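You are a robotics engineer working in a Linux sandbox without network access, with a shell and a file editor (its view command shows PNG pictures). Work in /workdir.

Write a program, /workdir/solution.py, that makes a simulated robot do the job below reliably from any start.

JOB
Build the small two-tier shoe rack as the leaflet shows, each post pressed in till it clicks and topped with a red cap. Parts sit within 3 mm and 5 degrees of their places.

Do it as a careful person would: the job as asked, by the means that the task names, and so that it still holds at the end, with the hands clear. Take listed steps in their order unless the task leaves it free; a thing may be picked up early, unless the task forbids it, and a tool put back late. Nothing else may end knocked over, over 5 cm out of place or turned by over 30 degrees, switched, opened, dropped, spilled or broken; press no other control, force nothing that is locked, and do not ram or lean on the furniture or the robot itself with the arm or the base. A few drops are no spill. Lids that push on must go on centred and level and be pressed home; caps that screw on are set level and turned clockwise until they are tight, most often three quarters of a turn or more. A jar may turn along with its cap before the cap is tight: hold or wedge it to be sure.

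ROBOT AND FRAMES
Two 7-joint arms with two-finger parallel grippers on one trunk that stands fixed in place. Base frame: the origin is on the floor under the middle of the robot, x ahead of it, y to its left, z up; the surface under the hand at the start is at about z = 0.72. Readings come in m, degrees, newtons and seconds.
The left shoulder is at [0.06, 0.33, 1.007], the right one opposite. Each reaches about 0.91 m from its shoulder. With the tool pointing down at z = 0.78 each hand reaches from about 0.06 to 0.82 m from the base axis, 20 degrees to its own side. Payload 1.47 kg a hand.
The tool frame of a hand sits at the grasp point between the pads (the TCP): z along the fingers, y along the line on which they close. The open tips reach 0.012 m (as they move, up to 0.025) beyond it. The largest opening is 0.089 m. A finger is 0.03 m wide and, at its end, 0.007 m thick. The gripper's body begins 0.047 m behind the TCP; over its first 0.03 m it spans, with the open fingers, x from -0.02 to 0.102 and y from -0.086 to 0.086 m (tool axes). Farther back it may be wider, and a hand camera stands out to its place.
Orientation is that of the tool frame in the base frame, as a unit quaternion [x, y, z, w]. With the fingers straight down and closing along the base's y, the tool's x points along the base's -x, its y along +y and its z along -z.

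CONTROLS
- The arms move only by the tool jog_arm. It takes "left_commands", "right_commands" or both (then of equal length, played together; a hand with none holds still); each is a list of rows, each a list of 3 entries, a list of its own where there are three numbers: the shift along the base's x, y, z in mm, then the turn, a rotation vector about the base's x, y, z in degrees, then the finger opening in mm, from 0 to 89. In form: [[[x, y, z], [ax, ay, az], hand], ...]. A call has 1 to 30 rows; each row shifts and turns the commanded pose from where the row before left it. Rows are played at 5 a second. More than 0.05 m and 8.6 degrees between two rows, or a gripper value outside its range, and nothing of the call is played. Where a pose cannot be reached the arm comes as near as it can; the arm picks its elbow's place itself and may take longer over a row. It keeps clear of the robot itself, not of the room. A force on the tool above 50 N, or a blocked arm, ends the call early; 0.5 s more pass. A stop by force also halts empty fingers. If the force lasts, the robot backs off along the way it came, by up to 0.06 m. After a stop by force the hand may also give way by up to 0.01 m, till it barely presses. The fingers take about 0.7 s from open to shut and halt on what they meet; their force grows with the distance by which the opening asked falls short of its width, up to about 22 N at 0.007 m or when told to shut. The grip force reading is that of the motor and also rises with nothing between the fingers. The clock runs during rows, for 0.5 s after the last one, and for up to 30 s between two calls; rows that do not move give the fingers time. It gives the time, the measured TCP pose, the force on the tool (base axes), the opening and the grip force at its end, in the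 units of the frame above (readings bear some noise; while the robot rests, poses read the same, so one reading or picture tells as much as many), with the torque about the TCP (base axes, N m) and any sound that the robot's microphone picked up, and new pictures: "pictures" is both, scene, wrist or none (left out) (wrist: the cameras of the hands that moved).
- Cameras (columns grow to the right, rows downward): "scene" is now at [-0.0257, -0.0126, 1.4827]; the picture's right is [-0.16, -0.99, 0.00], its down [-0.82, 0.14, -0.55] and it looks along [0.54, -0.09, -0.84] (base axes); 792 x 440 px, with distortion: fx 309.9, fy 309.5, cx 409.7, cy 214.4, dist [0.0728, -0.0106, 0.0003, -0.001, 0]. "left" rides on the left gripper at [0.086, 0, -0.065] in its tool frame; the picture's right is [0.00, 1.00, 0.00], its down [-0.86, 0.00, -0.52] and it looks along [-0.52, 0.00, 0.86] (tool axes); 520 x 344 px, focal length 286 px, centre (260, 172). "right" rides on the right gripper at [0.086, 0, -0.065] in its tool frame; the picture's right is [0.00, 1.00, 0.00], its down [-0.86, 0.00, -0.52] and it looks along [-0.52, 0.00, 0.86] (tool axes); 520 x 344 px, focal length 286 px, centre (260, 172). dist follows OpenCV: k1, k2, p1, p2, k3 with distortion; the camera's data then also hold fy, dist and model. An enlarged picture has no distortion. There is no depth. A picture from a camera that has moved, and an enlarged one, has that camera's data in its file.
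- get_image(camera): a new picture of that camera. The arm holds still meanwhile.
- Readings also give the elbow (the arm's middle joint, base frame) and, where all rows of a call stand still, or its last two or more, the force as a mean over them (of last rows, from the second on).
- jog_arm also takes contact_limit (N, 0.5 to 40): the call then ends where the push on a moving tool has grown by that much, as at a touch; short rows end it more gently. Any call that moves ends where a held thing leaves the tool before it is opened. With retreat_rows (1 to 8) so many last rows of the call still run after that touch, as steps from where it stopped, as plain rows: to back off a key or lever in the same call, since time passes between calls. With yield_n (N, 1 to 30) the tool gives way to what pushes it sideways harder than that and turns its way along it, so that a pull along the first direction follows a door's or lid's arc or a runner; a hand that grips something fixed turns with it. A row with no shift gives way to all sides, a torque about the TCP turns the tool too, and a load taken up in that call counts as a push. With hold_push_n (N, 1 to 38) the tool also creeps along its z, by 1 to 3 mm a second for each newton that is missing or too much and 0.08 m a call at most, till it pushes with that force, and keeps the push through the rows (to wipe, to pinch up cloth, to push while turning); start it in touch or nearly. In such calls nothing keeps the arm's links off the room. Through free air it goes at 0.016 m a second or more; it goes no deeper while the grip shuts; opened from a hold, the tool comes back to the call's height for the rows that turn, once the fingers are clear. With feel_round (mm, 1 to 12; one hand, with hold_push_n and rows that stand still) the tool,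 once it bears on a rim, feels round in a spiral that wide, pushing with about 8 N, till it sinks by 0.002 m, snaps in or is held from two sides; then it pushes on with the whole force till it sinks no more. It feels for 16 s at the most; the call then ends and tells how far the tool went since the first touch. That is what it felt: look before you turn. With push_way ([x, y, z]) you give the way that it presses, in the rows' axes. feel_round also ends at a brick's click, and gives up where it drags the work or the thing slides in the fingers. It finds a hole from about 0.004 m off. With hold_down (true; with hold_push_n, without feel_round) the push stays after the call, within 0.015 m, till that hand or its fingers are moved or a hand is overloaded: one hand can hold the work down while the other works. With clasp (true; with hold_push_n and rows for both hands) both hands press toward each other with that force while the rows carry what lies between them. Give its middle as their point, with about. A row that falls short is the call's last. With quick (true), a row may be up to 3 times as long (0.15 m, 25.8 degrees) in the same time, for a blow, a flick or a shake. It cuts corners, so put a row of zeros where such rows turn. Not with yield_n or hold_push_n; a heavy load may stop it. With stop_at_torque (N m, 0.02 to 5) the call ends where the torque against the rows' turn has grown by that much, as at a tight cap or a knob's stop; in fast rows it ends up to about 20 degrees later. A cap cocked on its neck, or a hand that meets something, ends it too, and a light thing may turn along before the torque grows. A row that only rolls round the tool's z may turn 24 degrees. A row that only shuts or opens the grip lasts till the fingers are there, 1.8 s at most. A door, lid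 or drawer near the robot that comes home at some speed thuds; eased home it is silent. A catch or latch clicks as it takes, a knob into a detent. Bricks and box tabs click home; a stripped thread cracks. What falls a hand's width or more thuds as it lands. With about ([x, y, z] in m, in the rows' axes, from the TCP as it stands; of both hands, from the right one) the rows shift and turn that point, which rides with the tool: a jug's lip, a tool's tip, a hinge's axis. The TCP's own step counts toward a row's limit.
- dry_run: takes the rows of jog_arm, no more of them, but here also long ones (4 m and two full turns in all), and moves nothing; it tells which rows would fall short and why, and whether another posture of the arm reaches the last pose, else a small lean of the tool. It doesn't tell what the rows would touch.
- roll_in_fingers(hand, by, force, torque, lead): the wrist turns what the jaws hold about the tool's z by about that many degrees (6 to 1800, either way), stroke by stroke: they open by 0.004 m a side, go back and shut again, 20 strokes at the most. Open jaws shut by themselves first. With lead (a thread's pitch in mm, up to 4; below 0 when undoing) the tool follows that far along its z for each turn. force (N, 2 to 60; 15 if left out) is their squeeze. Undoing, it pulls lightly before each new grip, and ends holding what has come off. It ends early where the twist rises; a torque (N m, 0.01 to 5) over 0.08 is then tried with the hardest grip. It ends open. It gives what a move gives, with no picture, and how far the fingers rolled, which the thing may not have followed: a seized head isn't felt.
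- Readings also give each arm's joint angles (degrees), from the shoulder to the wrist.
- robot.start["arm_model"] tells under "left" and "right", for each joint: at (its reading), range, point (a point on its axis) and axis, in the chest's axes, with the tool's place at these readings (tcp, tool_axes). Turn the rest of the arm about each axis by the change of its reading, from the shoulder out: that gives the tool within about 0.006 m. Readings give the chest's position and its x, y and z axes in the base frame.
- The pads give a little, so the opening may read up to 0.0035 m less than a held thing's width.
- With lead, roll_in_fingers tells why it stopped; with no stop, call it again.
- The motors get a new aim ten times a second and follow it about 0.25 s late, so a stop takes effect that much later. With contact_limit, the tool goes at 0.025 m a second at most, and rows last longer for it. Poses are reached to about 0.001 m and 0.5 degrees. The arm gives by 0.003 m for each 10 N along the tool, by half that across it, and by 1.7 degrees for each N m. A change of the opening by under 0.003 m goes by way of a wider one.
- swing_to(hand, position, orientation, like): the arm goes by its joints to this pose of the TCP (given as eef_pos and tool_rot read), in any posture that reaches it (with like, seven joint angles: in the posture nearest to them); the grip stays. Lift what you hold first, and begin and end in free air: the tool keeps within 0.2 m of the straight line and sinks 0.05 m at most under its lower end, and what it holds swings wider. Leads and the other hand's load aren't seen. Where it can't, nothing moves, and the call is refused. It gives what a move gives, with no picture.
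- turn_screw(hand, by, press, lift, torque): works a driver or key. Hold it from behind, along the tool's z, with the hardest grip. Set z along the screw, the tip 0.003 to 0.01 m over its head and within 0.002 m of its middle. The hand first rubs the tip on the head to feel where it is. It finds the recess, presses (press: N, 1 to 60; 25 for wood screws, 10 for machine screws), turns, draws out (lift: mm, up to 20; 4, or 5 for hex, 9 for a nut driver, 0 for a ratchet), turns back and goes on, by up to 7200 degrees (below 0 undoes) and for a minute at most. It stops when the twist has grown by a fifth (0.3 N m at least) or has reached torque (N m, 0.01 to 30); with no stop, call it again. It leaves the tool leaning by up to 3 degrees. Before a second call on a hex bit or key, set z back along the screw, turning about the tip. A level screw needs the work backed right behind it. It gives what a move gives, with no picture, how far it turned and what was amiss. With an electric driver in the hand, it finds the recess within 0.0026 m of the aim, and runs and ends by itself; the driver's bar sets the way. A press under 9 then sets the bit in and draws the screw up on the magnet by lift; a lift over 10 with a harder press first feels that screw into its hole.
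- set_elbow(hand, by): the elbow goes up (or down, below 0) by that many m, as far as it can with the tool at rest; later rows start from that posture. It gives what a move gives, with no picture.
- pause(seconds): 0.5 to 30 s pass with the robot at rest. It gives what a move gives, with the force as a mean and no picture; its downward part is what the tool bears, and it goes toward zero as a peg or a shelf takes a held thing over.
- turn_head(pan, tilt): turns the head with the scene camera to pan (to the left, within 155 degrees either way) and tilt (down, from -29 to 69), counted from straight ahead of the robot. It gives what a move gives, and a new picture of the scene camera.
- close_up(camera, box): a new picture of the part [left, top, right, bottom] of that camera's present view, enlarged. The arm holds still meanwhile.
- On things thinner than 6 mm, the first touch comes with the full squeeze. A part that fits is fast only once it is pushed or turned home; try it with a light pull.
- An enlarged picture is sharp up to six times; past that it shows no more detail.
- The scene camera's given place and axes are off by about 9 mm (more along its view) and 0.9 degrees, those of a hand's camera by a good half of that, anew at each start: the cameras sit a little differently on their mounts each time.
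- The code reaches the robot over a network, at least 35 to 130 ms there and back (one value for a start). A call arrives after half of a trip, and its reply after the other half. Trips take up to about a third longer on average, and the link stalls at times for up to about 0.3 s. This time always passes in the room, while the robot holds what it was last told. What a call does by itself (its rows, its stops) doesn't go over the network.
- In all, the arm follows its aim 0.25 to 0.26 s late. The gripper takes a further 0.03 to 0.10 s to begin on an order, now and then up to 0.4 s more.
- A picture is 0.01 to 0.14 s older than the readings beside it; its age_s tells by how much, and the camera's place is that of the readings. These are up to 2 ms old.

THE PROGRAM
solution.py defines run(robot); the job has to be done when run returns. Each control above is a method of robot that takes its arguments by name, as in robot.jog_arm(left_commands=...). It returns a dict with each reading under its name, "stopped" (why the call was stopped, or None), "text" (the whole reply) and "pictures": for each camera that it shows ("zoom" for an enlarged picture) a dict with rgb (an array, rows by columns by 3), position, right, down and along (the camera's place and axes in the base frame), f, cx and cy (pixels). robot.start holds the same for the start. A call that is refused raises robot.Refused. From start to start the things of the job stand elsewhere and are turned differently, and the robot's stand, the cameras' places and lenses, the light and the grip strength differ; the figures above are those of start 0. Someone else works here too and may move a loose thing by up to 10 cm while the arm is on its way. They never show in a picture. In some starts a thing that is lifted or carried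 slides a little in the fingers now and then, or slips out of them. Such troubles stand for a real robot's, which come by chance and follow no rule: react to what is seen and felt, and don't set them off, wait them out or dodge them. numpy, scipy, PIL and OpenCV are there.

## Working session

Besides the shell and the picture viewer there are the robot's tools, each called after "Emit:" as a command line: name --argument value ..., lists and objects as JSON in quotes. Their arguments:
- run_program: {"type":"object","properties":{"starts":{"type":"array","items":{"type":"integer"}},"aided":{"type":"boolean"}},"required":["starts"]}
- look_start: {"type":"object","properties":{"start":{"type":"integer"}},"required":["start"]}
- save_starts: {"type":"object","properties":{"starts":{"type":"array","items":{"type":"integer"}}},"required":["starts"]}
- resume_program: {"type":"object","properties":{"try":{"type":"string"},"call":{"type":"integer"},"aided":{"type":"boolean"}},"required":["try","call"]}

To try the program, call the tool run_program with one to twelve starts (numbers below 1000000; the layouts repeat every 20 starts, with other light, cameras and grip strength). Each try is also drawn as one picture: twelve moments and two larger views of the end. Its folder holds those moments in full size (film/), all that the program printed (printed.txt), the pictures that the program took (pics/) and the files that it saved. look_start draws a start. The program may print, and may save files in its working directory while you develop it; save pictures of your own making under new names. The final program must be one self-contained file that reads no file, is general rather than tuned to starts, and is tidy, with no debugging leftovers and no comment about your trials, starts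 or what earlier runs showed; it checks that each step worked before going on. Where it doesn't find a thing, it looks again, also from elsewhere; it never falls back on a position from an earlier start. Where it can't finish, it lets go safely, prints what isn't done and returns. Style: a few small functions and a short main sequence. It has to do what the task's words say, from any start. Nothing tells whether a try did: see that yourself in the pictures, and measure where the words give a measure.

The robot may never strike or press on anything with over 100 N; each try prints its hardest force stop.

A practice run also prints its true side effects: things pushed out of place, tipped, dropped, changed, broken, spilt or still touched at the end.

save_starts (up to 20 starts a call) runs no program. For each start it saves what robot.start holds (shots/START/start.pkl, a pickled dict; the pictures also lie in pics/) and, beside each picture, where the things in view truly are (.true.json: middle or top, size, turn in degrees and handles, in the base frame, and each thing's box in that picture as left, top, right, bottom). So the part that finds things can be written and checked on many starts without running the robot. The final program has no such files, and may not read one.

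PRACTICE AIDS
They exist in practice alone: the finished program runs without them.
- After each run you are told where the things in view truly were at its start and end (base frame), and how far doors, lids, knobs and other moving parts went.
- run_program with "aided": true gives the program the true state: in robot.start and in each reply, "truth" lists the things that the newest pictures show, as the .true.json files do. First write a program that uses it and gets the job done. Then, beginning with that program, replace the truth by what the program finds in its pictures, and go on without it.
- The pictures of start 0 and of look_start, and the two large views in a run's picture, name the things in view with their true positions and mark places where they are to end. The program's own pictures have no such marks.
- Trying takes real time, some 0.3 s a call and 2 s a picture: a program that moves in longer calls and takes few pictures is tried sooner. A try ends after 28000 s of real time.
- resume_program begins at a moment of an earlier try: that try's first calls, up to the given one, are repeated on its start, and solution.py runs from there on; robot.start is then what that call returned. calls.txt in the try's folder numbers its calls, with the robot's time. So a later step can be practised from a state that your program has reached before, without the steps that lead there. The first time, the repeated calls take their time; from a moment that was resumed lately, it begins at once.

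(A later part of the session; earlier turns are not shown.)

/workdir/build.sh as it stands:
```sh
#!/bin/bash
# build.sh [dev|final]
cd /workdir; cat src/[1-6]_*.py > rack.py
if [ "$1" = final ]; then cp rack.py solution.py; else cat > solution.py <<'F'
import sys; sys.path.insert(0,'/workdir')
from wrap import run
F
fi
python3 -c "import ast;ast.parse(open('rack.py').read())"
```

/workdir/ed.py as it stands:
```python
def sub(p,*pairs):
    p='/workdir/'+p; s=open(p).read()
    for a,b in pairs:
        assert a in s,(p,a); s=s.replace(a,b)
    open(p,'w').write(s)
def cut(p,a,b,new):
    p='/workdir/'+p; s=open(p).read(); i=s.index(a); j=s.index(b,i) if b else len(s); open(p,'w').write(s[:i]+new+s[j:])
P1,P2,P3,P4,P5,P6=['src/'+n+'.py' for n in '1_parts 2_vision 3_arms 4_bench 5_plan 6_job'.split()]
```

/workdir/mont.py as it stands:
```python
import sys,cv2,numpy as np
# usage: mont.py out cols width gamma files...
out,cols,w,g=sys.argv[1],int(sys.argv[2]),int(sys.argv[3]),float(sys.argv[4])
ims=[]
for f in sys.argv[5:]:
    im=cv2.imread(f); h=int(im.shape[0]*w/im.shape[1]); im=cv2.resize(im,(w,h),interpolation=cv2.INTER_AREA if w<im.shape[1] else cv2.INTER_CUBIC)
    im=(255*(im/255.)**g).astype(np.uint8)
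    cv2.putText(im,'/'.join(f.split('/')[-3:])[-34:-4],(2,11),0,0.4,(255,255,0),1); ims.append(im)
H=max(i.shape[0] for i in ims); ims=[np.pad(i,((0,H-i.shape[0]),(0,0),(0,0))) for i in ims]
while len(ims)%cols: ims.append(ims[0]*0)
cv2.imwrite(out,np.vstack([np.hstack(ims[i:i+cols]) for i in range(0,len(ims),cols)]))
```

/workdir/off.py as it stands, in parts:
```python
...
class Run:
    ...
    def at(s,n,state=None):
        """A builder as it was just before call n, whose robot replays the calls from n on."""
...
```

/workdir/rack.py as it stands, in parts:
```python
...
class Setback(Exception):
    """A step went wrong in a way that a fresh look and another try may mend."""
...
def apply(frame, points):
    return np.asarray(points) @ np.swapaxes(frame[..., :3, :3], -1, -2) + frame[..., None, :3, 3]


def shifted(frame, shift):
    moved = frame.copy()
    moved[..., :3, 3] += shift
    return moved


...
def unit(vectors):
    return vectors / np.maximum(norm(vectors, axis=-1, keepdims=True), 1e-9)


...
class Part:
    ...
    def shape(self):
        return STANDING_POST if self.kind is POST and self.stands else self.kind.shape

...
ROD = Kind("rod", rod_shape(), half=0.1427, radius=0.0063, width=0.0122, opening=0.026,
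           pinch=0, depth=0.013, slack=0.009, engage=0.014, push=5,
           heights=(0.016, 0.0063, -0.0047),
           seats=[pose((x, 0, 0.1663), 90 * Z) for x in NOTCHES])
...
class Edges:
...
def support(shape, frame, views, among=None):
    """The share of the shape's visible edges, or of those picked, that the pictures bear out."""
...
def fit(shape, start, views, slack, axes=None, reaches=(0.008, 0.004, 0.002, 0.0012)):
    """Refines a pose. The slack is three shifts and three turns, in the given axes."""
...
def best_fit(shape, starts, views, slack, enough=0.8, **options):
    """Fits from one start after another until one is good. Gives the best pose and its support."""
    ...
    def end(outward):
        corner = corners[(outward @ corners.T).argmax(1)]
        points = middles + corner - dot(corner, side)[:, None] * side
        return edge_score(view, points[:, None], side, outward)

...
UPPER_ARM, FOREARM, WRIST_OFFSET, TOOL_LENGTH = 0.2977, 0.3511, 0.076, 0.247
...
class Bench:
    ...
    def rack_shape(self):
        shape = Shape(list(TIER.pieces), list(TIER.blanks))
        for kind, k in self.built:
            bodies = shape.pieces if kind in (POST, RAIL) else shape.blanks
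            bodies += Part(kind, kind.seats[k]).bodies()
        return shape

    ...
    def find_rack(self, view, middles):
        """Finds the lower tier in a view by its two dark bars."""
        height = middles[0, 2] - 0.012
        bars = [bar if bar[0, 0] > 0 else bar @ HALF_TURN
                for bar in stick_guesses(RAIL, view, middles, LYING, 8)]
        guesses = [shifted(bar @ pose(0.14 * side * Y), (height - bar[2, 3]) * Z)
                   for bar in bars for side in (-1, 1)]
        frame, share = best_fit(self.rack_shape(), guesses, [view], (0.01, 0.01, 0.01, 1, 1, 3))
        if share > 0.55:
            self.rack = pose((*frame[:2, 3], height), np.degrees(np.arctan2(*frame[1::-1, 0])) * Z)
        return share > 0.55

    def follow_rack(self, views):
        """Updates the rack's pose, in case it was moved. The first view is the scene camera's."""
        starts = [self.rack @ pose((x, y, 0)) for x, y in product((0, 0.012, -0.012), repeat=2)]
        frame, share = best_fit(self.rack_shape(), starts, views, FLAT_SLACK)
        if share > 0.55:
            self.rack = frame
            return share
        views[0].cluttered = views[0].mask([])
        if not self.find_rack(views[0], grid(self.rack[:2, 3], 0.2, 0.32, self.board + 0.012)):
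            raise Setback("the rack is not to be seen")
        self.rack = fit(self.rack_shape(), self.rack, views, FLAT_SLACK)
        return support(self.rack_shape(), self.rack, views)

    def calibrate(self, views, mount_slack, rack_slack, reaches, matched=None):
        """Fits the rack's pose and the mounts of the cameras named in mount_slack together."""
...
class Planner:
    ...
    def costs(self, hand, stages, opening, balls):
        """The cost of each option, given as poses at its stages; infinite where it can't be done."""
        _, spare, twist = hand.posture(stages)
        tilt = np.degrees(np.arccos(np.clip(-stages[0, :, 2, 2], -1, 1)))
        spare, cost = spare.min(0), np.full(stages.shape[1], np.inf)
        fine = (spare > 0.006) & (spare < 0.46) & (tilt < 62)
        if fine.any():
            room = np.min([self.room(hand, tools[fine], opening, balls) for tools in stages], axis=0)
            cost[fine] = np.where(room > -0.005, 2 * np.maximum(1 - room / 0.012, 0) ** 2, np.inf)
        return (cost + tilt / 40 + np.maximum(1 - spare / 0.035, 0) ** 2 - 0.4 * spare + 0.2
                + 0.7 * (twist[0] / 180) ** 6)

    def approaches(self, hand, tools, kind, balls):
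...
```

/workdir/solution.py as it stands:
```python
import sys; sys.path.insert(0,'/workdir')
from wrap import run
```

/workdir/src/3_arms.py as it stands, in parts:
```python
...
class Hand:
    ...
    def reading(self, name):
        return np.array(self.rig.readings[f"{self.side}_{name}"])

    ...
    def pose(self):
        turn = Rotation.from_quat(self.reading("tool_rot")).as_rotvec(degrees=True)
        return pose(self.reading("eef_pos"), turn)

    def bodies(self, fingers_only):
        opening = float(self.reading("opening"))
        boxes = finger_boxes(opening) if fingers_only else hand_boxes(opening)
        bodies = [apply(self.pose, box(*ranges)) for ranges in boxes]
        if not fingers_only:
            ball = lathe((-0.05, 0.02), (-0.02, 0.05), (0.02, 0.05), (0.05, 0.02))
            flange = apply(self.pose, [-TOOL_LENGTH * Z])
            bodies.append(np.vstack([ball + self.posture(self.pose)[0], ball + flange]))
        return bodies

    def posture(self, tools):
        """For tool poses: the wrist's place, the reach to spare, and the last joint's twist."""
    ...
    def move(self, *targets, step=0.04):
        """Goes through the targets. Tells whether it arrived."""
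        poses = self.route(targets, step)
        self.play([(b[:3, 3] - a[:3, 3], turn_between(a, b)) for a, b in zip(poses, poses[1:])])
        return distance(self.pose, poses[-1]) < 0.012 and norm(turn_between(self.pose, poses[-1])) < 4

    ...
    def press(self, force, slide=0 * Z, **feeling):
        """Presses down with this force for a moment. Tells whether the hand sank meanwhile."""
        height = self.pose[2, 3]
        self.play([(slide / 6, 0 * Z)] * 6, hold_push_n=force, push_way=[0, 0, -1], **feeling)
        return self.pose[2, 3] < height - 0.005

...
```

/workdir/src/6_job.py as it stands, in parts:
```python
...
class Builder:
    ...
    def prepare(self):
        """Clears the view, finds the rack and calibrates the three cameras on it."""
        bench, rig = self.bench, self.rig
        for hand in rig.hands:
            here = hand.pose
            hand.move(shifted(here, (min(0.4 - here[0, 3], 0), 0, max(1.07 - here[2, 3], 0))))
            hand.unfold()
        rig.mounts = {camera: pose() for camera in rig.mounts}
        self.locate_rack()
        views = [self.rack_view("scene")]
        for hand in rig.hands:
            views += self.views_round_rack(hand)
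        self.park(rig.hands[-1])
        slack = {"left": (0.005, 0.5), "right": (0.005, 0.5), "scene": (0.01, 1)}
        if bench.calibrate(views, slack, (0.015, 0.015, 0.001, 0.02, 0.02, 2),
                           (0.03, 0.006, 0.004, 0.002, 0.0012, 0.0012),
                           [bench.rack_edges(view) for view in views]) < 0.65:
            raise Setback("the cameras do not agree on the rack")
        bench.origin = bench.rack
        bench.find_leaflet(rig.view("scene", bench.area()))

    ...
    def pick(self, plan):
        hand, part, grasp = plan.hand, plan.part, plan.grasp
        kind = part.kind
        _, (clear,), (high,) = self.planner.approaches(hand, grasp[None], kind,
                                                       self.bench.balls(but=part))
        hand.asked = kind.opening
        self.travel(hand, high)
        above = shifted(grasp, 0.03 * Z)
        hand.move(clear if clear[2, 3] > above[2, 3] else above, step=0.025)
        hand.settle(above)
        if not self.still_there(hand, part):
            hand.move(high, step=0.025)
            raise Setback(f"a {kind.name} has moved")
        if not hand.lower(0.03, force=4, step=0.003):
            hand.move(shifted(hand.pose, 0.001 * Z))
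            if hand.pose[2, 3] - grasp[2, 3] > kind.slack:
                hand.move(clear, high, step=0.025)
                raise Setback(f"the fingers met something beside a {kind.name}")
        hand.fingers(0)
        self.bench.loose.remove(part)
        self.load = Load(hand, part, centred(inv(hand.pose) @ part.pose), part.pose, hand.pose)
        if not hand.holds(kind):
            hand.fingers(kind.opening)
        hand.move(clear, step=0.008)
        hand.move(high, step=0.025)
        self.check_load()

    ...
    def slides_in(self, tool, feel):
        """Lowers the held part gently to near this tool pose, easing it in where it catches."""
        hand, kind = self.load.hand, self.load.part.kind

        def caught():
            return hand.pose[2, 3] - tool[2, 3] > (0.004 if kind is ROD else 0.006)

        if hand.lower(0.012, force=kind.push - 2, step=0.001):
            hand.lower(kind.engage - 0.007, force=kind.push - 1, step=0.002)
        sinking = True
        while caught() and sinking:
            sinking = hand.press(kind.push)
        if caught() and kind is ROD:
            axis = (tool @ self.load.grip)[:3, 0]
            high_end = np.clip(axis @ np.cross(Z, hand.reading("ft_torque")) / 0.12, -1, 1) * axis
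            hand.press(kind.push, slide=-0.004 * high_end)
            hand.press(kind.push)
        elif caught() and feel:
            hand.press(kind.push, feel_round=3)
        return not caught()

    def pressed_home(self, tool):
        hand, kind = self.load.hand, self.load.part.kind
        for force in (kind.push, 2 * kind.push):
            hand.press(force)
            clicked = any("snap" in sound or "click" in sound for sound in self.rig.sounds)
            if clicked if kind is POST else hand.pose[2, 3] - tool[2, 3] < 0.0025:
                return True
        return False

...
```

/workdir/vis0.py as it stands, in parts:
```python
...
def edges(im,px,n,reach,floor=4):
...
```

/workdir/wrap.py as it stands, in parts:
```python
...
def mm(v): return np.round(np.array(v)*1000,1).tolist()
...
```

View /workdir/m.jpg

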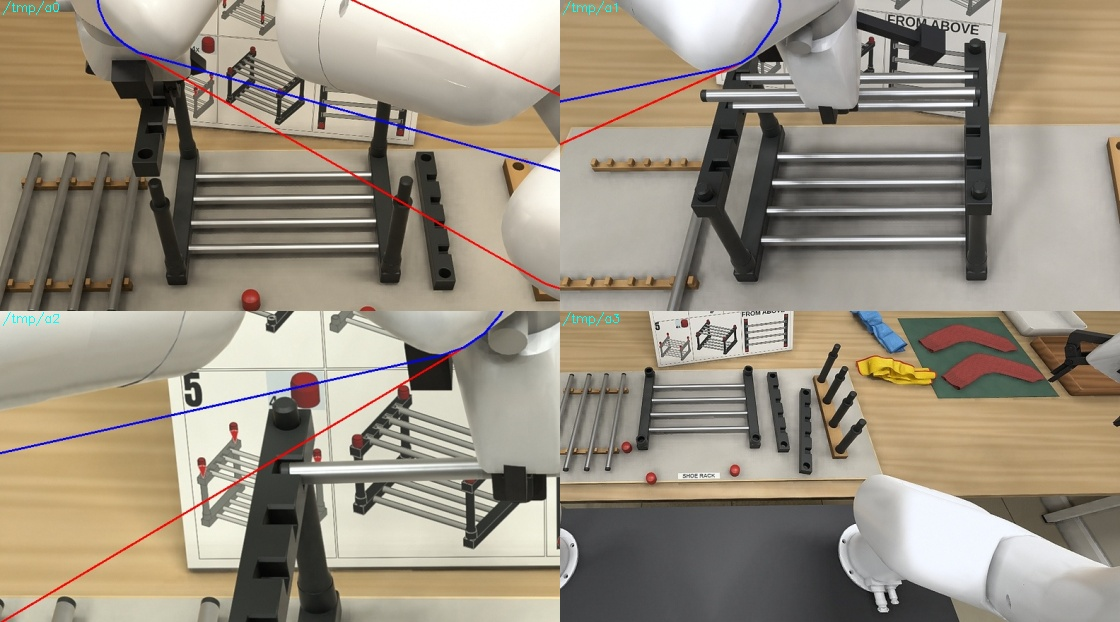

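```bash
cd /workdir && python3 - <<'F'
from ed import *
sub(P3,("""            flange = apply(self.pose, [-TOOL_LENGTH * Z])
            bodies.append(np.vstack([ball + self.posture(self.pose)[0], ball + flange]))
""","""            wrist, elbow = self.posture(self.pose)[0], self.reading("elbow")
            outside = unit(np.cross(wrist - elbow, np.cross(elbow - self.shoulder, wrist - elbow)))
            bodies += [np.vstack([ball + wrist, ball + joint])
                       for joint in (apply(self.pose, [-TOOL_LENGTH * Z]), elbow + 0.085 * outside)]
"""))
cut(P4,"        frame, share = best_fit(self.rack_shape(), guesses, [view], (0.01, 0.01, 0.01, 1, 1, 3))","    def follow_rack",'''        shape, best = self.rack_shape(), 0.5
        for guess in guesses:
            frame = fit(shape, guess, [view], (0.01, 0.01, 0.01, 1, 1, 3))
            share = min(support(shape, frame, [view], lambda edges: edges.points[:, 1] * side > 0)
                        for side in (-1, 1))
            if share > best:
                yaw = np.degrees(np.arctan2(frame[1, 0], frame[0, 0]))
                self.rack, best = pose((*frame[:2, 3], height), yaw * Z), share
        return best > 0.5

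''')
F
./build.sh dev; for d in runs/01[56]*; do echo -n "$(basename $d | cut -c10-):$(grep -c ' held ' $d/log.txt)/$(grep -c feel_round $d/log.txt)/$(grep -c touch $d/log.txt) "; done; echo
cat > t1.py <<'F'
from off import *
import glob,os
wrap.OUT=open('/dev/null','w')
D={}
for d in sorted(glob.glob('runs/01[56]*')):
    run=os.path.basename(d); R=Run(run); b=R.at(1); t=time.process_time(); got={}
    T=[t for t in R.C[5][2]['truth'] if 'tier' in t['name']][0]['centre']
    class Stop(Exception): pass
    def cal(views,*a): got.update(views=views,a=a,rack=b.bench.rack); raise Stop
    b.bench.calibrate=cal
    try: b.prepare()
    except (Stop,Setback,IndexError): pass
    if not got: print(run,'first',mm(b.bench.rack[:3,3]-T)); continue
    del b.bench.calibrate; out=f"{run[9:]:3s} first {mm(got['rack'][:2,3]-T[:2])}".ljust(26)
    for zs in (.001,.0002):
        b.bench.rack=got['rack']; b.rig.mounts={c:pose() for c in b.rig.mounts}
        ms,rs,re,ma=got['a']; s=b.bench.calibrate(got['views'],ms,(*rs[:2],zs,*rs[3:]),re,ma); r=b.bench.rack
        out+=f" | {s:.2f} {mm(r[:3,3]-T+.021*Z)} {np.degrees(np.arctan2(r[1,0],r[0,0])):.2f}".ljust(36)
    print(out)
F
python3 t1.py
```

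```text
2:0/0/0 3:15/1/4 4:15/0/3 9:14/0/2 10:0/0/0 11:14/0/2 12:15/0/1 13:15/0/7 14:15/0/3 15:14/0/2 16:15/0/3 17:14/0/1 19:14/0/1 6:14/0/1 7:16/0/3 8:15/0/3 Traceback (most recent call last):
  File "/workdir/t1.py", line 7, in <module>
    T=[t for t in R.C[5][2]['truth'] if 'tier' in t['name']][0]['centre']
      ~~~~~~~~~~~~~~~~~~~~~~~~~~~~~~~~~~~~~~~~~~~~~~~~~~~~~~^^^
IndexError: list index out of range
```

```bash
cd /workdir && sed -i "s/T=\[t for t in R.C\[5\]\[2\]\['truth'\] if 'tier' in t\['name'\]\]\[0\]\['centre'\]/T=[t for c in R.C for t in c[2].get('truth',[]) if 'tier' in t['name']][0]['centre']/" t1.py && python3 t1.py
```

```text
2   first [3.9, 24.4]      | 0.88 [0.8, -0.1, -0.1] 0.42       | 0.88 [0.8, -0.1, -0.1] 0.42      
3   first [5.5, -0.9]      | 0.93 [0.1, 0.1, -0.7] 0.26        | 0.92 [0.1, 0.1, -0.4] 0.27       
4   first [-3.7, 15.2]     | 0.89 [-0.2, 0.0, 0.6] 0.24        | 0.89 [-0.2, 0.0, 0.3] 0.26       
9   first [-5.0, -1.2]     | 0.87 [0.1, 0.3, -0.5] 0.04        | 0.87 [0.1, 0.2, -0.3] 0.06       
016_start10 first [-5.7, -0.2, -21.0]
11  first [11.9, 2.9]      | 0.91 [0.2, 0.4, -0.3] -0.10       | 0.91 [0.2, 0.4, -0.2] -0.11      
12  first [3.0, 5.3]       | 0.93 [-0.4, 0.0, -0.4] 0.23       | 0.93 [-0.4, 0.0, -0.2] 0.22      
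13  first [-5.0, 2.5]      | 0.91 [0.0, 0.5, -1.8] 0.44        | 0.91 [-0.2, 0.5, -1.0] 0.33      
14  first [7.6, 4.0]       | 0.91 [-0.0, -0.2, 0.0] -0.14      | 0.91 [-0.0, -0.2, 0.0] -0.14     
15  first [-15.3, 2.4]     | 0.94 [-0.5, 0.3, -0.4] -0.04      | 0.93 [-0.5, 0.3, -0.3] -0.04     
16  first [5.9, -13.3]     | 0.90 [-0.2, -0.5, -0.2] -0.07     | 0.90 [-0.2, -0.5, -0.1] -0.08    
17  first [0.5, 3.3]       | 0.90 [-0.1, 0.4, -0.3] 0.20       | 0.90 [-0.1, 0.4, -0.2] 0.20      
19  first [-1.1, 2.9]      | 0.93 [-0.2, 0.7, -0.5] -0.05      | 0.93 [-0.2, 0.7, -0.3] -0.04     
6   first [-18.2, 14.1]    | 0.92 [0.1, 0.4, -0.7] 0.27        | 0.92 [0.1, 0.4, -0.5] 0.27       
7   first [1.2, -2.0]      | 0.94 [-0.0, 0.1, -0.3] 0.20       | 0.94 [-0.1, 0.1, -0.2] 0.20      
8   first [4.3, -2.4]      | 0.92 [-0.1, 0.6, -0.3] 0.03       | 0.92 [-0.2, 0.6, -0.2] 0.03      
```

```bash
cd /workdir && sed -i 's/(0.015, 0.015, 0.001, 0.02, 0.02, 2)/(0.015, 0.015, 0.0003, 0.02, 0.02, 2)/' src/6_job.py; python3 - <<'F'
import re
for s in (14,16,7,8):
    L=open(f'/workdir/runs/016_start{s}/log.txt').read().split('\n'); P=[i for i,l in enumerate(L) if 'PICK' in l]+[len(L)]
    for a,b in zip(P,P[1:]):
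        if sum(' held ' in l for l in L[a:b])>1 or any('fingers met' in l for l in L[a:b]):
            print('==',s); print('\n'.join(re.sub(r'\s+',' ',re.sub(r' J\[.*','',l)).replace(', ',',')[:140] for l in L[a:b] if 'review' not in l and 'survey' not in l))
F
./lg.sh 016_start12 200 225; ./lg.sh 016_start12 450 472
```

```text
== 14
416 576 PICK cap 1 right 1.33 [329,-256,743] el90 yaw195 tilt-0 look 0.98 err[0.4,-0.1,0.7]
427 591 picked last 0.96 0.0237
428 595 short right [-2.3,2.9,-1.6] 0.6
431 595 held 0.83 0.96 slid [-0.3,0.1,-0.5] -0.0 err[-0.3,-0.0,0.9] yaw180 tilt1
438 605 touch 942.2 9
440 608 short right [1.1,-1.0,-6.2] 0.3
444 609 held 0.83 0.89 slid [-0.1,0.1,-0.0] -0.0 err[0.3,0.3,0.6] yaw179 tilt0
458 625 set True [-0.4,-0.1,0.2] F[-1.5,-0.4,9.6] conf 0.76 err[0.3,-0.2,0.1] rack [0.1,-0.5]
461 634 short right [4.7,2.1,-0.6] 0.5
== 16
385 549 PICK cap 0 left 1.22 [335,53,743] el90 yaw135 tilt-0 look 0.99 err[-0.3,-0.1,0.5]
387 554 short left [-2.6,-2.9,-3.5] 0.2
396 565 short left [-2.0,-3.7,0.1] 0.4
396 565 picked last 0.99 0.0236
397 568 short left [1.1,4.1,0.7] 0.3
400 568 held 0.75 1.00 slid [-0.0,-0.2,-0.2] -0.1 err[-0.3,-0.3,0.8] yaw180 tilt0
406 576 touch 945.0 8
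408 579 short left [-0.1,-1.3,-7.0] 0.3
412 580 held 0.67 1.00 slid [0.1,0.2,-0.8] -0.1 err[0.5,-0.1,0.6] t3 yaw180 tilt0
423 595 short left [-0.3,1.3,-5.0] 0.4
426 596 set True [0.4,0.7,1.2] F[-1.1,0.0,9.0] conf 0.97 err[-0.6,-0.6,-0.8] rack [-0.3,0.3]
429 606 short left [4.1,-0.5,-0.5] 0.5
== 7
413 599 PICK cap 1 left 1.21 [232,-147,742] el90 yaw105 tilt-0 look 0.95 err[-0.4,-0.2,0.4]
424 614 picked last 0.98 0.0236
427 617 follow 0.56 err[0.8,-0.4,-0.2]
428 617 held 0.58 1.00 slid [-0.3,-0.3,-0.4] -0.0 err[-0.0,-0.0,-0.0] yaw180 tilt0
434 626 touch 944.1 8
436 629 short left [0.6,0.9,-4.6] 0.5
439 630 follow 0.71 err[0.6,-0.6,-0.3]
440 630 held 0.42 0.99 slid [0.4,-0.1,-0.2] 0.0 err[-0.1,-0.1,-0.0] t1 yaw180 tilt0
454 647 set True [0.6,-0.2,1.1] F[-5.5,3.3,10.7] conf 0.70 err[-1.0,-0.6,-1.0] rack [0.3,-0.7]
== 7
495 706 PICK cap 3 left 1.69 [241,211,743] el90 yaw225 tilt12 look 1.00 err[-0.4,-0.3,0.6]
506 724 picked last 0.96 0.0237
510 726 held 0.00 0.98 slid [0.3,-0.2,-0.7] 0.1 err[0.0,0.5,1.0] t1 yaw180 tilt13
516 734 touch 945.2 8
518 738 short left [0.7,1.3,-3.9] 0.3
522 738 held 0.00 0.93 slid [0.4,-0.3,-0.0] 0.1 err[0.1,0.3,1.4] t1 yaw180 tilt12
536 756 set True [0.1,-0.5,1.2] F[-1.6,5.3,9.6] conf 0.64 err[0.7,0.4,-0.4] rack [0.1,-0.6]
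539 764 END real 1105 cpu 54

== 8
481 679 PICK cap 3 right 1.00 [298,-318,743] el90 yaw180 tilt-0 look 1.00 err[0.0,0.8,0.6]
489 691 touch 765.5 4
491 694 SETBACK the fingers met something beside a cap
== 8
499 704 PICK cap 3 right 1.01 [298,-319,743] el90 yaw225 tilt-0 look 1.00 err[-0.2,0.4,0.6]
507 715 touch 772.2 4
509 718 SETBACK the fingers met something beside a cap
== 8
517 730 PICK cap 3 right 1.06 [298,-319,743] el90 yaw75 tilt-0 look 1.00 err[-0.2,0.3,0.7]
518 738 short right [1.9,2.5,-3.2] 0.6
525 748 picked last 0.97 0.0241
529 752 held 0.83 0.97 slid [-0.1,-0.2,0.4] -0.0 err[-0.2,0.4,-0.1] yaw180 tilt-0
535 760 touch 943.2 8
541 764 held 0.83 0.97 slid [0.0,-0.1,-0.1] -0.0 err[-0.7,0.8,-0.0] t1 yaw180 tilt-0
555 780 set True [0.2,-0.2,0.2] F[-4.1,-0.2,10.1] conf 0.72 err[-0.2,0.8,-0.7] rack [0.9,-0.4]
557 784 END real 1127 cpu 55

== runs/016_start12
203 294 PICK rail 1 right 0.50 [410,-255,741] az0.2 el0 yaw180 tilt-0 look 0.97 err[-0.4,-0.1,-0.5] y90
214 310 picked last 0.96 0.0258
215 312 ! jog_arm heard: thud | stopped in row 4 (right hand): the held thing left the tool; the commanded pose is now the measured one
215 312 short right [-4.6,-54.1,-0.8] 0.5 J[14,-16,9,133,2,63,21]
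215 312 SETBACK a rail is not in the fingers
217 315 review ra0.06
218 315 survey scene +rail[412,-256]0 missing [0,0,0,0]
223 324 PICK rail 1 right 0.76 [410,-256,741] az0.3 el-0 yaw180 tilt-0 look 0.95 err[-0.7,-0.1,-0.7] y90
== runs/016_start12
453 638 PICK cap 2 right 1.12 [227,-209,743] el90 yaw195 tilt-0 look 1.00 err[-0.4,-0.0,0.7]
465 656 SETBACK a cap is not in the fingers
467 659 review ro0.61 ro0.61 ro0.64 ro0.68 ca0.00
468 659 survey scene +cap[228,-200] missing [0,0,0,0]
```

```bash
cd /workdir && cat > cl.py <<'F'
import pickle,sys,numpy as np
np.set_printoptions(legacy="1.25",suppress=True)
C=pickle.load(open(f'/workdir/runs/{sys.argv[1]}/calls.pkl','rb'))
for n in range(int(sys.argv[2]),int(sys.argv[3])+1):
    c=C[n]; r=c[2]
    if c[0]!='jog_arm': continue
    s=[k for k in c[1] if 'commands' in k][0].split('_')[0]
    a=[(len(v),np.round(np.sum([x[0] for x in v],0),1).tolist()) if 'commands' in k else v for k,v in c[1].items() if k!='push_way']
    print(n,str([a,np.round(np.array(r[s+'_eef_pos'])*1000,1).tolist(),r.get(s+'_contact_force'),r.get(s+'_ft_torque'),r[s+'_opening'],r.get('heard') or '']).replace(' ','')[1:-1])
F
python3 cl.py 016_start14 436 455; echo; python3 cl.py 016_start16 404 422; echo;  python3 cl.py 016_start7 432 450; echo; python3 cl.py 016_start12 212 215;  python3 cl.py 016_start12 461 465
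```

```text
436 [(1,[0.0,-0.0,0.6])],[418.0,159.8,947.8],[0.3,0.1,-0.5],[0.04,0.01,-0.02],0.0237,''
437 [(13,[0.0,0.0,-12.0]),8],[418.4,160.6,942.4],[-0.7,-0.5,6.0],[-0.05,0.12,0.0],0.0237,''
438 [(4,[0.0,0.0,-7.0]),9],[418.4,160.8,942.2],[-1.5,-0.7,1.2],[-0.03,0.07,0.0],0.0237,''
439 [(6,[0.0,0.0,0.0]),10],[418.3,160.9,942.1],[-4.9,-3.0,11.0],[-0.09,0.17,-0.01],0.0237,''
440 [(5,[-0.5,-0.9,27.9])],[418.9,159.0,963.8],[-1.0,0.0,-0.7],[0.01,-0.02,0.0],0.0237,''
441 [(1,[-1.1,1.0,6.2])],[417.8,160.5,969.1],[0.1,-0.8,0.1],[0.03,0.01,-0.02],0.0237,''
445 [(1,[0.3,-0.8,0.8])],[418.3,158.6,970.2],[0.3,-0.1,0.4],[0.03,-0.02,0.04],0.0237,''
446 [(2,[-0.2,1.1,-21.8])],[417.3,161.2,948.8],[0.5,0.4,-0.1],[-0.01,0.02,-0.01],0.0237,''
447 [(1,[0.5,-1.0,-0.3])],[418.3,159.9,948.0],[0.1,0.5,-0.6],[0.01,0.04,0.01],0.0237,''
448 [(1,[-0.2,-0.1,0.3])],[418.1,160.0,948.1],[0.9,-0.5,-0.6],[0.01,0.02,0.01],0.0237,''
449 [(1,[-0.0,-0.2,0.2])],[418.2,160.0,948.0],[-0.1,0.2,-0.3],[0.0,0.01,-0.01],0.0237,''
450 [(13,[0.0,0.0,-12.0]),8],[417.9,159.4,937.1],[-1.1,0.2,-0.2],[0.04,0.03,-0.01],0.0237,''
451 [(4,[0.0,0.0,-7.0]),9],[417.6,159.5,930.7],[-1.0,0.6,1.2],[-0.03,-0.01,0.03],0.0237,''
452 [(6,[0.0,0.0,0.0]),10],[417.7,159.6,930.6],[-1.5,-0.4,9.6],[-0.14,0.0,-0.03],0.0237,''
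453 [(1,[0.0,0.0,2.2])],[417.6,159.5,930.7],[-2.0,0.2,7.2],[-0.1,0.04,0.02],0.0237,''
454 [(2,[0.0,0.0,0.0])],[417.5,159.4,930.6],[0.2,1.4,0.5],[0.04,0.01,0.0],0.0356,''
455 [(3,[0.6,0.3,39.3])],[417.2,159.6,966.3],[-0.1,-0.3,-0.7],[0.01,0.03,0.0],0.0356,''

404 [(1,[-0.9,0.3,0.9])],[625.5,210.4,950.7],[-0.5,0.1,-0.9],[0.0,0.0,0.0],0.0236,''
405 [(1,[-0.1,-0.5,0.1])],[625.8,209.2,950.7],[-0.1,-0.5,-0.5],[-0.04,0.02,0.0],0.0236,''
406 [(13,[0.0,0.0,-12.0]),8],[626.8,209.9,945.0],[-0.9,0.2,0.9],[0.0,0.02,0.0],0.0236,''
407 [(6,[0.0,0.0,0.0]),10],[627.4,210.0,944.5],[-3.4,2.0,8.6],[0.06,0.16,0.01],0.0236,''
408 [(4,[-2.0,-0.4,25.4])],[625.3,208.3,962.9],[-0.1,-0.3,0.0],[-0.01,0.07,0.02],0.0236,''
409 [(1,[0.1,1.3,7.0])],[624.7,209.8,970.5],[-0.7,0.4,-1.0],[0.04,-0.01,-0.05],0.0236,''
413 [(1,[0.2,0.4,-0.6])],[625.6,209.8,969.4],[0.3,0.0,0.1],[-0.01,0.01,0.03],0.0236,''
414 [(1,[-0.7,0.4,-19.4])],[625.3,209.4,950.2],[-0.1,0.2,-0.4],[-0.02,0.01,0.0],0.0236,''
415 [(1,[-0.3,0.5,-0.1])],[624.3,210.4,950.0],[-0.1,-0.2,-0.1],[0.02,-0.01,0.0],0.0236,''
416 [(1,[0.4,-0.2,-0.0])],[625.4,210.2,948.8],[0.3,0.1,-0.1],[0.02,-0.01,-0.01],0.0236,''
417 [(1,[-0.3,-0.0,0.8])],[625.4,210.2,950.3],[-0.6,-0.6,-0.6],[-0.03,-0.01,0.01],0.0236,''
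418 [(13,[0.0,0.0,-12.0]),8],[624.5,211.2,939.1],[2.9,-1.0,-0.1],[0.0,-0.08,0.0],0.0236,''
419 [(4,[0.0,0.0,-7.0]),9],[625.0,211.1,933.5],[-0.3,0.0,3.6],[0.03,0.0,0.0],0.0236,''
420 [(6,[0.0,0.0,0.0]),10],[625.3,210.9,933.2],[-1.1,0.0,9.0],[0.05,-0.05,0.0],0.0236,''
421 [(1,[0.0,0.0,2.0])],[625.2,211.1,933.2],[-0.7,-0.7,6.8],[-0.01,-0.08,0.01],0.0236,''
422 [(2,[0.0,0.0,0.0])],[625.0,211.1,933.2],[0.2,0.7,0.1],[0.01,0.01,0.0],0.0356,''

432 [(1,[-0.2,0.0,-0.3])],[316.0,209.7,948.8],[-0.4,-0.6,0.2],[0.03,-0.03,0.0],0.0236,''
433 [(1,[0.1,0.1,0.4])],[316.0,209.7,948.7],[0.0,-0.1,0.5],[-0.01,-0.03,-0.06],0.0236,''
434 [(13,[0.0,0.0,-12.0]),8],[316.3,209.6,944.1],[-0.7,-0.1,1.5],[0.03,-0.03,0.01],0.0236,''
435 [(6,[0.0,0.0,0.0]),10],[316.4,209.4,943.3],[-4.2,2.5,8.2],[0.04,0.17,-0.01],0.0236,''
436 [(5,[-0.2,0.5,26.4])],[316.8,210.8,965.1],[-0.3,-0.3,0.3],[-0.02,0.01,-0.01],0.0236,''
437 [(1,[-0.6,-0.9,4.6])],[315.4,209.5,970.1],[0.1,0.2,0.4],[0.01,0.03,0.02],0.0236,''
441 [(1,[-0.1,0.1,-0.4])],[315.4,209.5,970.1],[-0.1,-0.7,-0.8],[0.02,0.02,0.01],0.0236,''
442 [(2,[-0.1,0.1,-21.1])],[315.1,210.3,949.3],[0.0,0.7,0.1],[-0.01,0.03,0.0],0.0236,''
443 [(1,[0.1,-0.5,-0.2])],[316.3,209.1,949.2],[0.0,1.1,0.5],[-0.01,0.0,0.01],0.0236,''
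444 [(1,[-0.7,0.4,-0.2])],[315.0,209.5,948.9],[-0.4,0.2,-0.3],[0.02,0.03,-0.03],0.0236,''
445 [(1,[0.2,0.1,0.1])],[315.0,209.6,948.9],[0.2,0.3,-0.9],[-0.03,0.01,0.01],0.0236,''
446 [(13,[0.0,0.0,-12.0]),8],[315.3,209.5,937.3],[0.8,0.6,-1.1],[-0.01,0.02,0.0],0.0236,''
447 [(4,[0.0,0.0,-7.0]),9],[315.7,209.5,932.1],[-4.1,1.8,6.2],[0.0,-0.01,0.01],0.0236,''
448 [(6,[0.0,0.0,0.0]),10],[315.9,209.4,932.1],[-5.5,3.3,10.7],[0.09,0.0,-0.01],0.0236,''
449 [(1,[0.0,0.0,2.4])],[315.9,209.7,932.1],[-3.7,1.9,5.4],[0.04,-0.03,-0.04],0.0236,''
450 [(2,[0.0,0.0,0.0])],[315.8,209.8,932.2],[0.5,0.6,0.5],[0.0,-0.04,-0.02],0.036,''

212 [(2,[0.0,0.0,0.0])],[409.8,-254.9,757.8],[-0.3,-0.4,0.2],[0.0,-0.04,0.03],0.0258,''
213 [(6,[-0.2,-0.2,43.3])],[409.9,-254.4,801.3],[-0.5,-0.1,-0.7],[-0.01,0.02,0.02],0.0258,''
214 [(7,[-0.3,-0.7,168.2])],[409.5,-255.5,969.5],[0.0,-0.3,-0.1],[0.04,0.02,0.01],0.0258,''
215 [(4,[10.9,135.8,0.0])],[415.8,-173.8,968.7],[-2.1,2.8,0.4],[-0.24,-0.05,0.0],0.0,'thud'
461 [(11,[0.0,0.0,-30.0]),4],[226.1,-208.9,774.5],[-0.8,0.6,-0.5],[-0.02,-0.01,0.01],0.0363,''
462 [(2,[0.0,0.0,0.0])],[227.5,-207.4,777.8],[0.3,-0.9,8.0],[-0.05,-0.01,0.0],0.0166,''
463 [(2,[0.0,0.0,0.0])],[227.5,-207.5,778.0],[0.3,-0.6,0.6],[-0.01,0.0,0.0],0.0359,''
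464 [(1,[-0.9,-1.5,1.3])],[225.9,-210.3,776.9],[-0.1,-0.7,0.1],[0.0,-0.01,-0.03],0.0359,''
465 [(8,[0.7,1.3,192.8])],[226.4,-209.6,969.3],[0.1,0.0,0.2],[0.0,-0.01,-0.02],0.0359,''
```

```bash
cd /workdir && python3 cl.py 016_start12 454 461; python3 - <<'F'
import pickle
C=pickle.load(open('/workdir/runs/016_start12/calls.pkl','rb'))
print(C[461][2]['text'][:900]); print(C[461][2]['stopped'])
F
python3 cl.py 016_start12 471 481;python3 mont.py m.jpg 3 460 1 runs/016_start12/dbg_453_look0.jpg runs/016_start12/dbg_453_look1.jpg runs/016_start12/dbg_460_last0.jpg runs/016_start8/dbg_481_look0.jpg runs/016_start8/dbg_481_look1.jpg runs/016_start8/dbg_488_last0.jpg
```

```text
454 [(7,[-79.1,49.1,-1.1])],[225.0,-208.7,968.7],[0.6,0.4,0.0],[0.05,0.02,0.01],0.0363,''
455 [(8,[1.6,-0.3,-181.4])],[229.5,-208.1,786.4],[-0.3,-0.2,0.2],[-0.07,0.02,-0.03],0.0363,''
456 [(1,[-2.9,-0.9,0.9])],[225.8,-210.1,787.5],[0.2,0.4,-0.2],[0.02,0.01,0.0],0.0363,''
457 [(1,[0.6,0.8,-0.1])],[226.2,-208.8,787.9],[1.1,0.3,0.5],[0.03,-0.01,0.02],0.0363,''
458 [(1,[0.3,-0.2,-0.4])],[226.2,-208.8,787.9],[-0.7,0.1,0.1],[0.0,0.02,0.0],0.0363,''
459 [(1,[0.3,-0.2,-0.4])],[225.8,-209.1,787.7],[-0.1,-0.3,-0.5],[0.01,-0.04,-0.03],0.0363,''
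461 [(11,[0.0,0.0,-30.0]),4],[226.1,-208.9,774.5],[-0.8,0.6,-0.5],[-0.02,-0.01,0.01],0.0363,''
time: 650.0
left_eef_pos: [0.2499, 0.6206, 1.0492]
left_tool_rot: [0.867, 0.498, 0.0, 0.0]
left_contact_force: [0.0, -0.2, -0.3]
left_ft_torque: [0.01, -0.04, -0.04]
left_opening: 0.0885
left_finger_force: 0.0
left_joint angles: [-29.2, -28.2, -21.9, 127.9, -10.3, 78.7, 13.1]
left_elbow: [-0.0341, 0.2992, 1.2864]
right_eef_pos: [0.2261, -0.2089, 0.7745]
right_tool_rot: [0.992, 0.129, 0.003, -0.001]
right_contact_force: [-0.8, 0.6, -0.5]
right_ft_torque: [-0.02, -0.01, 0.01]
right_opening: 0.0363
right_finger_force: 0.1
right_joint angles: [22.4, -31.0, 23.9, 181.2, 24.9, 29.6, 6.5]
right_elbow: [-0.0495, -0.3526, 1.2818]
right joints allow a turn about the tool's z of: [0.0, -180.0]
chest position: [-0.0, -0.0001, 1.0071]
chest axes: [[1.0, 0.0, 0.0], [0.0, 1.0, 0.0], [0.0, 0.0, 1.0]]
head pan, tilt: [0.1, 55.1]
None
472 [(5,[107.3,-63.6,-4.9])],[305.8,-244.4,969.1],[-0.7,-0.5,-0.7],[0.06,0.02,-0.01],0.0884,''
474 [(3,[-78.8,45.6,0.6])],[225.0,-198.0,968.1],[-0.9,-0.1,-0.6],[-0.01,-0.02,-0.03],0.0355,''
475 [(8,[2.0,-0.8,-181.1])],[227.1,-200.1,787.1],[0.6,0.3,0.9],[-0.01,0.0,-0.03],0.0355,''
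476 [(1,[-0.1,1.3,-0.1])],[227.2,-198.9,788.2],[0.9,0.2,0.2],[-0.04,-0.02,0.0],0.0355,''
477 [(1,[-0.2,0.0,-0.8])],[227.5,-198.9,787.1],[0.8,-0.1,0.8],[-0.01,-0.01,-0.02],0.0355,''
478 [(1,[-0.4,0.0,-0.1])],[227.4,-197.8,787.2],[0.0,-0.2,0.8],[0.03,0.03,0.02],0.0355,''
479 [(1,[-0.3,-0.7,-0.1])],[226.9,-199.1,787.0],[0.3,0.3,-0.6],[0.0,0.02,-0.02],0.0355,''
481 [(11,[0.0,0.0,-30.0]),4],[226.9,-200.0,757.7],[0.7,-0.9,-0.1],[-0.01,0.02,0.01],0.0355,''
```

View /workdir/m.jpg

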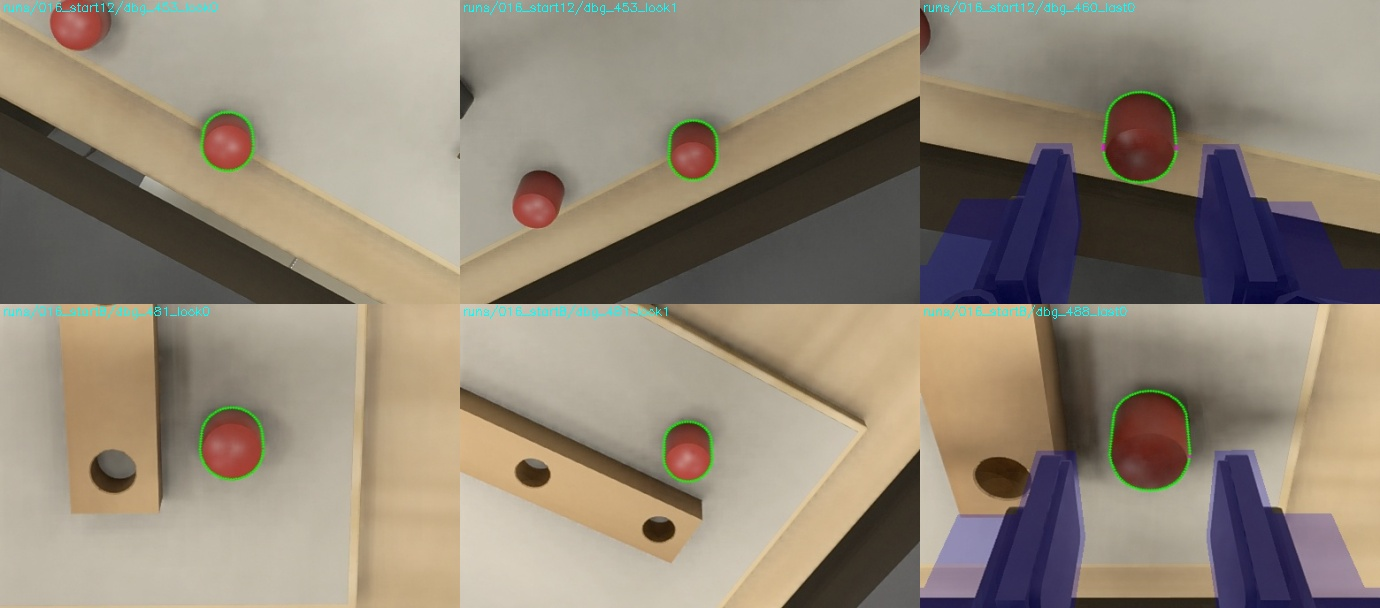

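```bash
cd /workdir && python3 - <<'F'
from ed import *
sub(P5,("""        spare, cost = spare.min(0), np.full(stages.shape[1], np.inf)
        fine = (spare > 0.006) & (spare < 0.46) & (tilt < 62)
""","""        spare, folded, cost = spare.min(0), spare.max(0), np.full(stages.shape[1], np.inf)
        fine = (spare > 0.006) & (folded < 0.505) & (tilt < 62)
"""),("""        return (cost + tilt / 40 + np.maximum(1 - spare / 0.035, 0) ** 2 - 0.4 * spare + 0.2
                + 0.7 * (twist[0] / 180) ** 6)
""","""        strain = np.maximum(1 - spare / 0.035, 0) ** 2 + np.maximum((folded - 0.46) / 0.045, 0) ** 2
        return cost + tilt / 40 + strain - 0.4 * spare + 0.2 + 0.7 * (twist[0] / 180) ** 6
"""))
sub(P6,("""            hand.move(shifted(hand.pose, 0.001 * Z))
            if hand.pose[2, 3] - grasp[2, 3] > kind.slack:
                hand.move(clear, high, step=0.025)
                raise Setback(f"the fingers met something beside a {kind.name}")
""","""            hand.move(shifted(hand.pose, 0.001 * Z))
        if hand.pose[2, 3] - grasp[2, 3] > kind.slack:
            hand.move(clear, high, step=0.025)
            raise Setback(f"the fingers did not get down beside a {kind.name}")
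"""))
cut(P6,"        sinking = True\n","    def pressed_home",'''        for ease in (False, True, True):
            if ease and caught():
                hand.press(kind.push, slide=self.way_to_give())
            sinking = True
            while caught() and sinking:
                sinking = hand.press(kind.push)
        if caught() and feel and kind is not ROD:
            hand.press(kind.push, feel_round=3)
        return not caught()

    def way_to_give(self):
        """How a caught part should shift: as a chamfer pushes it; a rod also away from its high end."""
        hand = self.load.hand
        shift = np.clip(0.0004 * hand.reading("contact_force") * (1, 1, 0), -0.002, 0.002)
        if self.load.part.kind is ROD:
            axis = (hand.pose @ self.load.grip)[:3, 0]
            lever = axis @ np.cross(Z, hand.reading("ft_torque"))
            shift -= 0.003 * np.clip(lever / 0.12, -1, 1) * axis
        return shift

''')
F
./build.sh final; awk 'length>100{print FILENAME":"FNR": "length}' src/*.py | wc -l; awk 'length>105{print FILENAME":"FNR": "length}' src/*.py
```

```text
25
src/6_job.py:96: 106
src/6_job.py:209: 107
```

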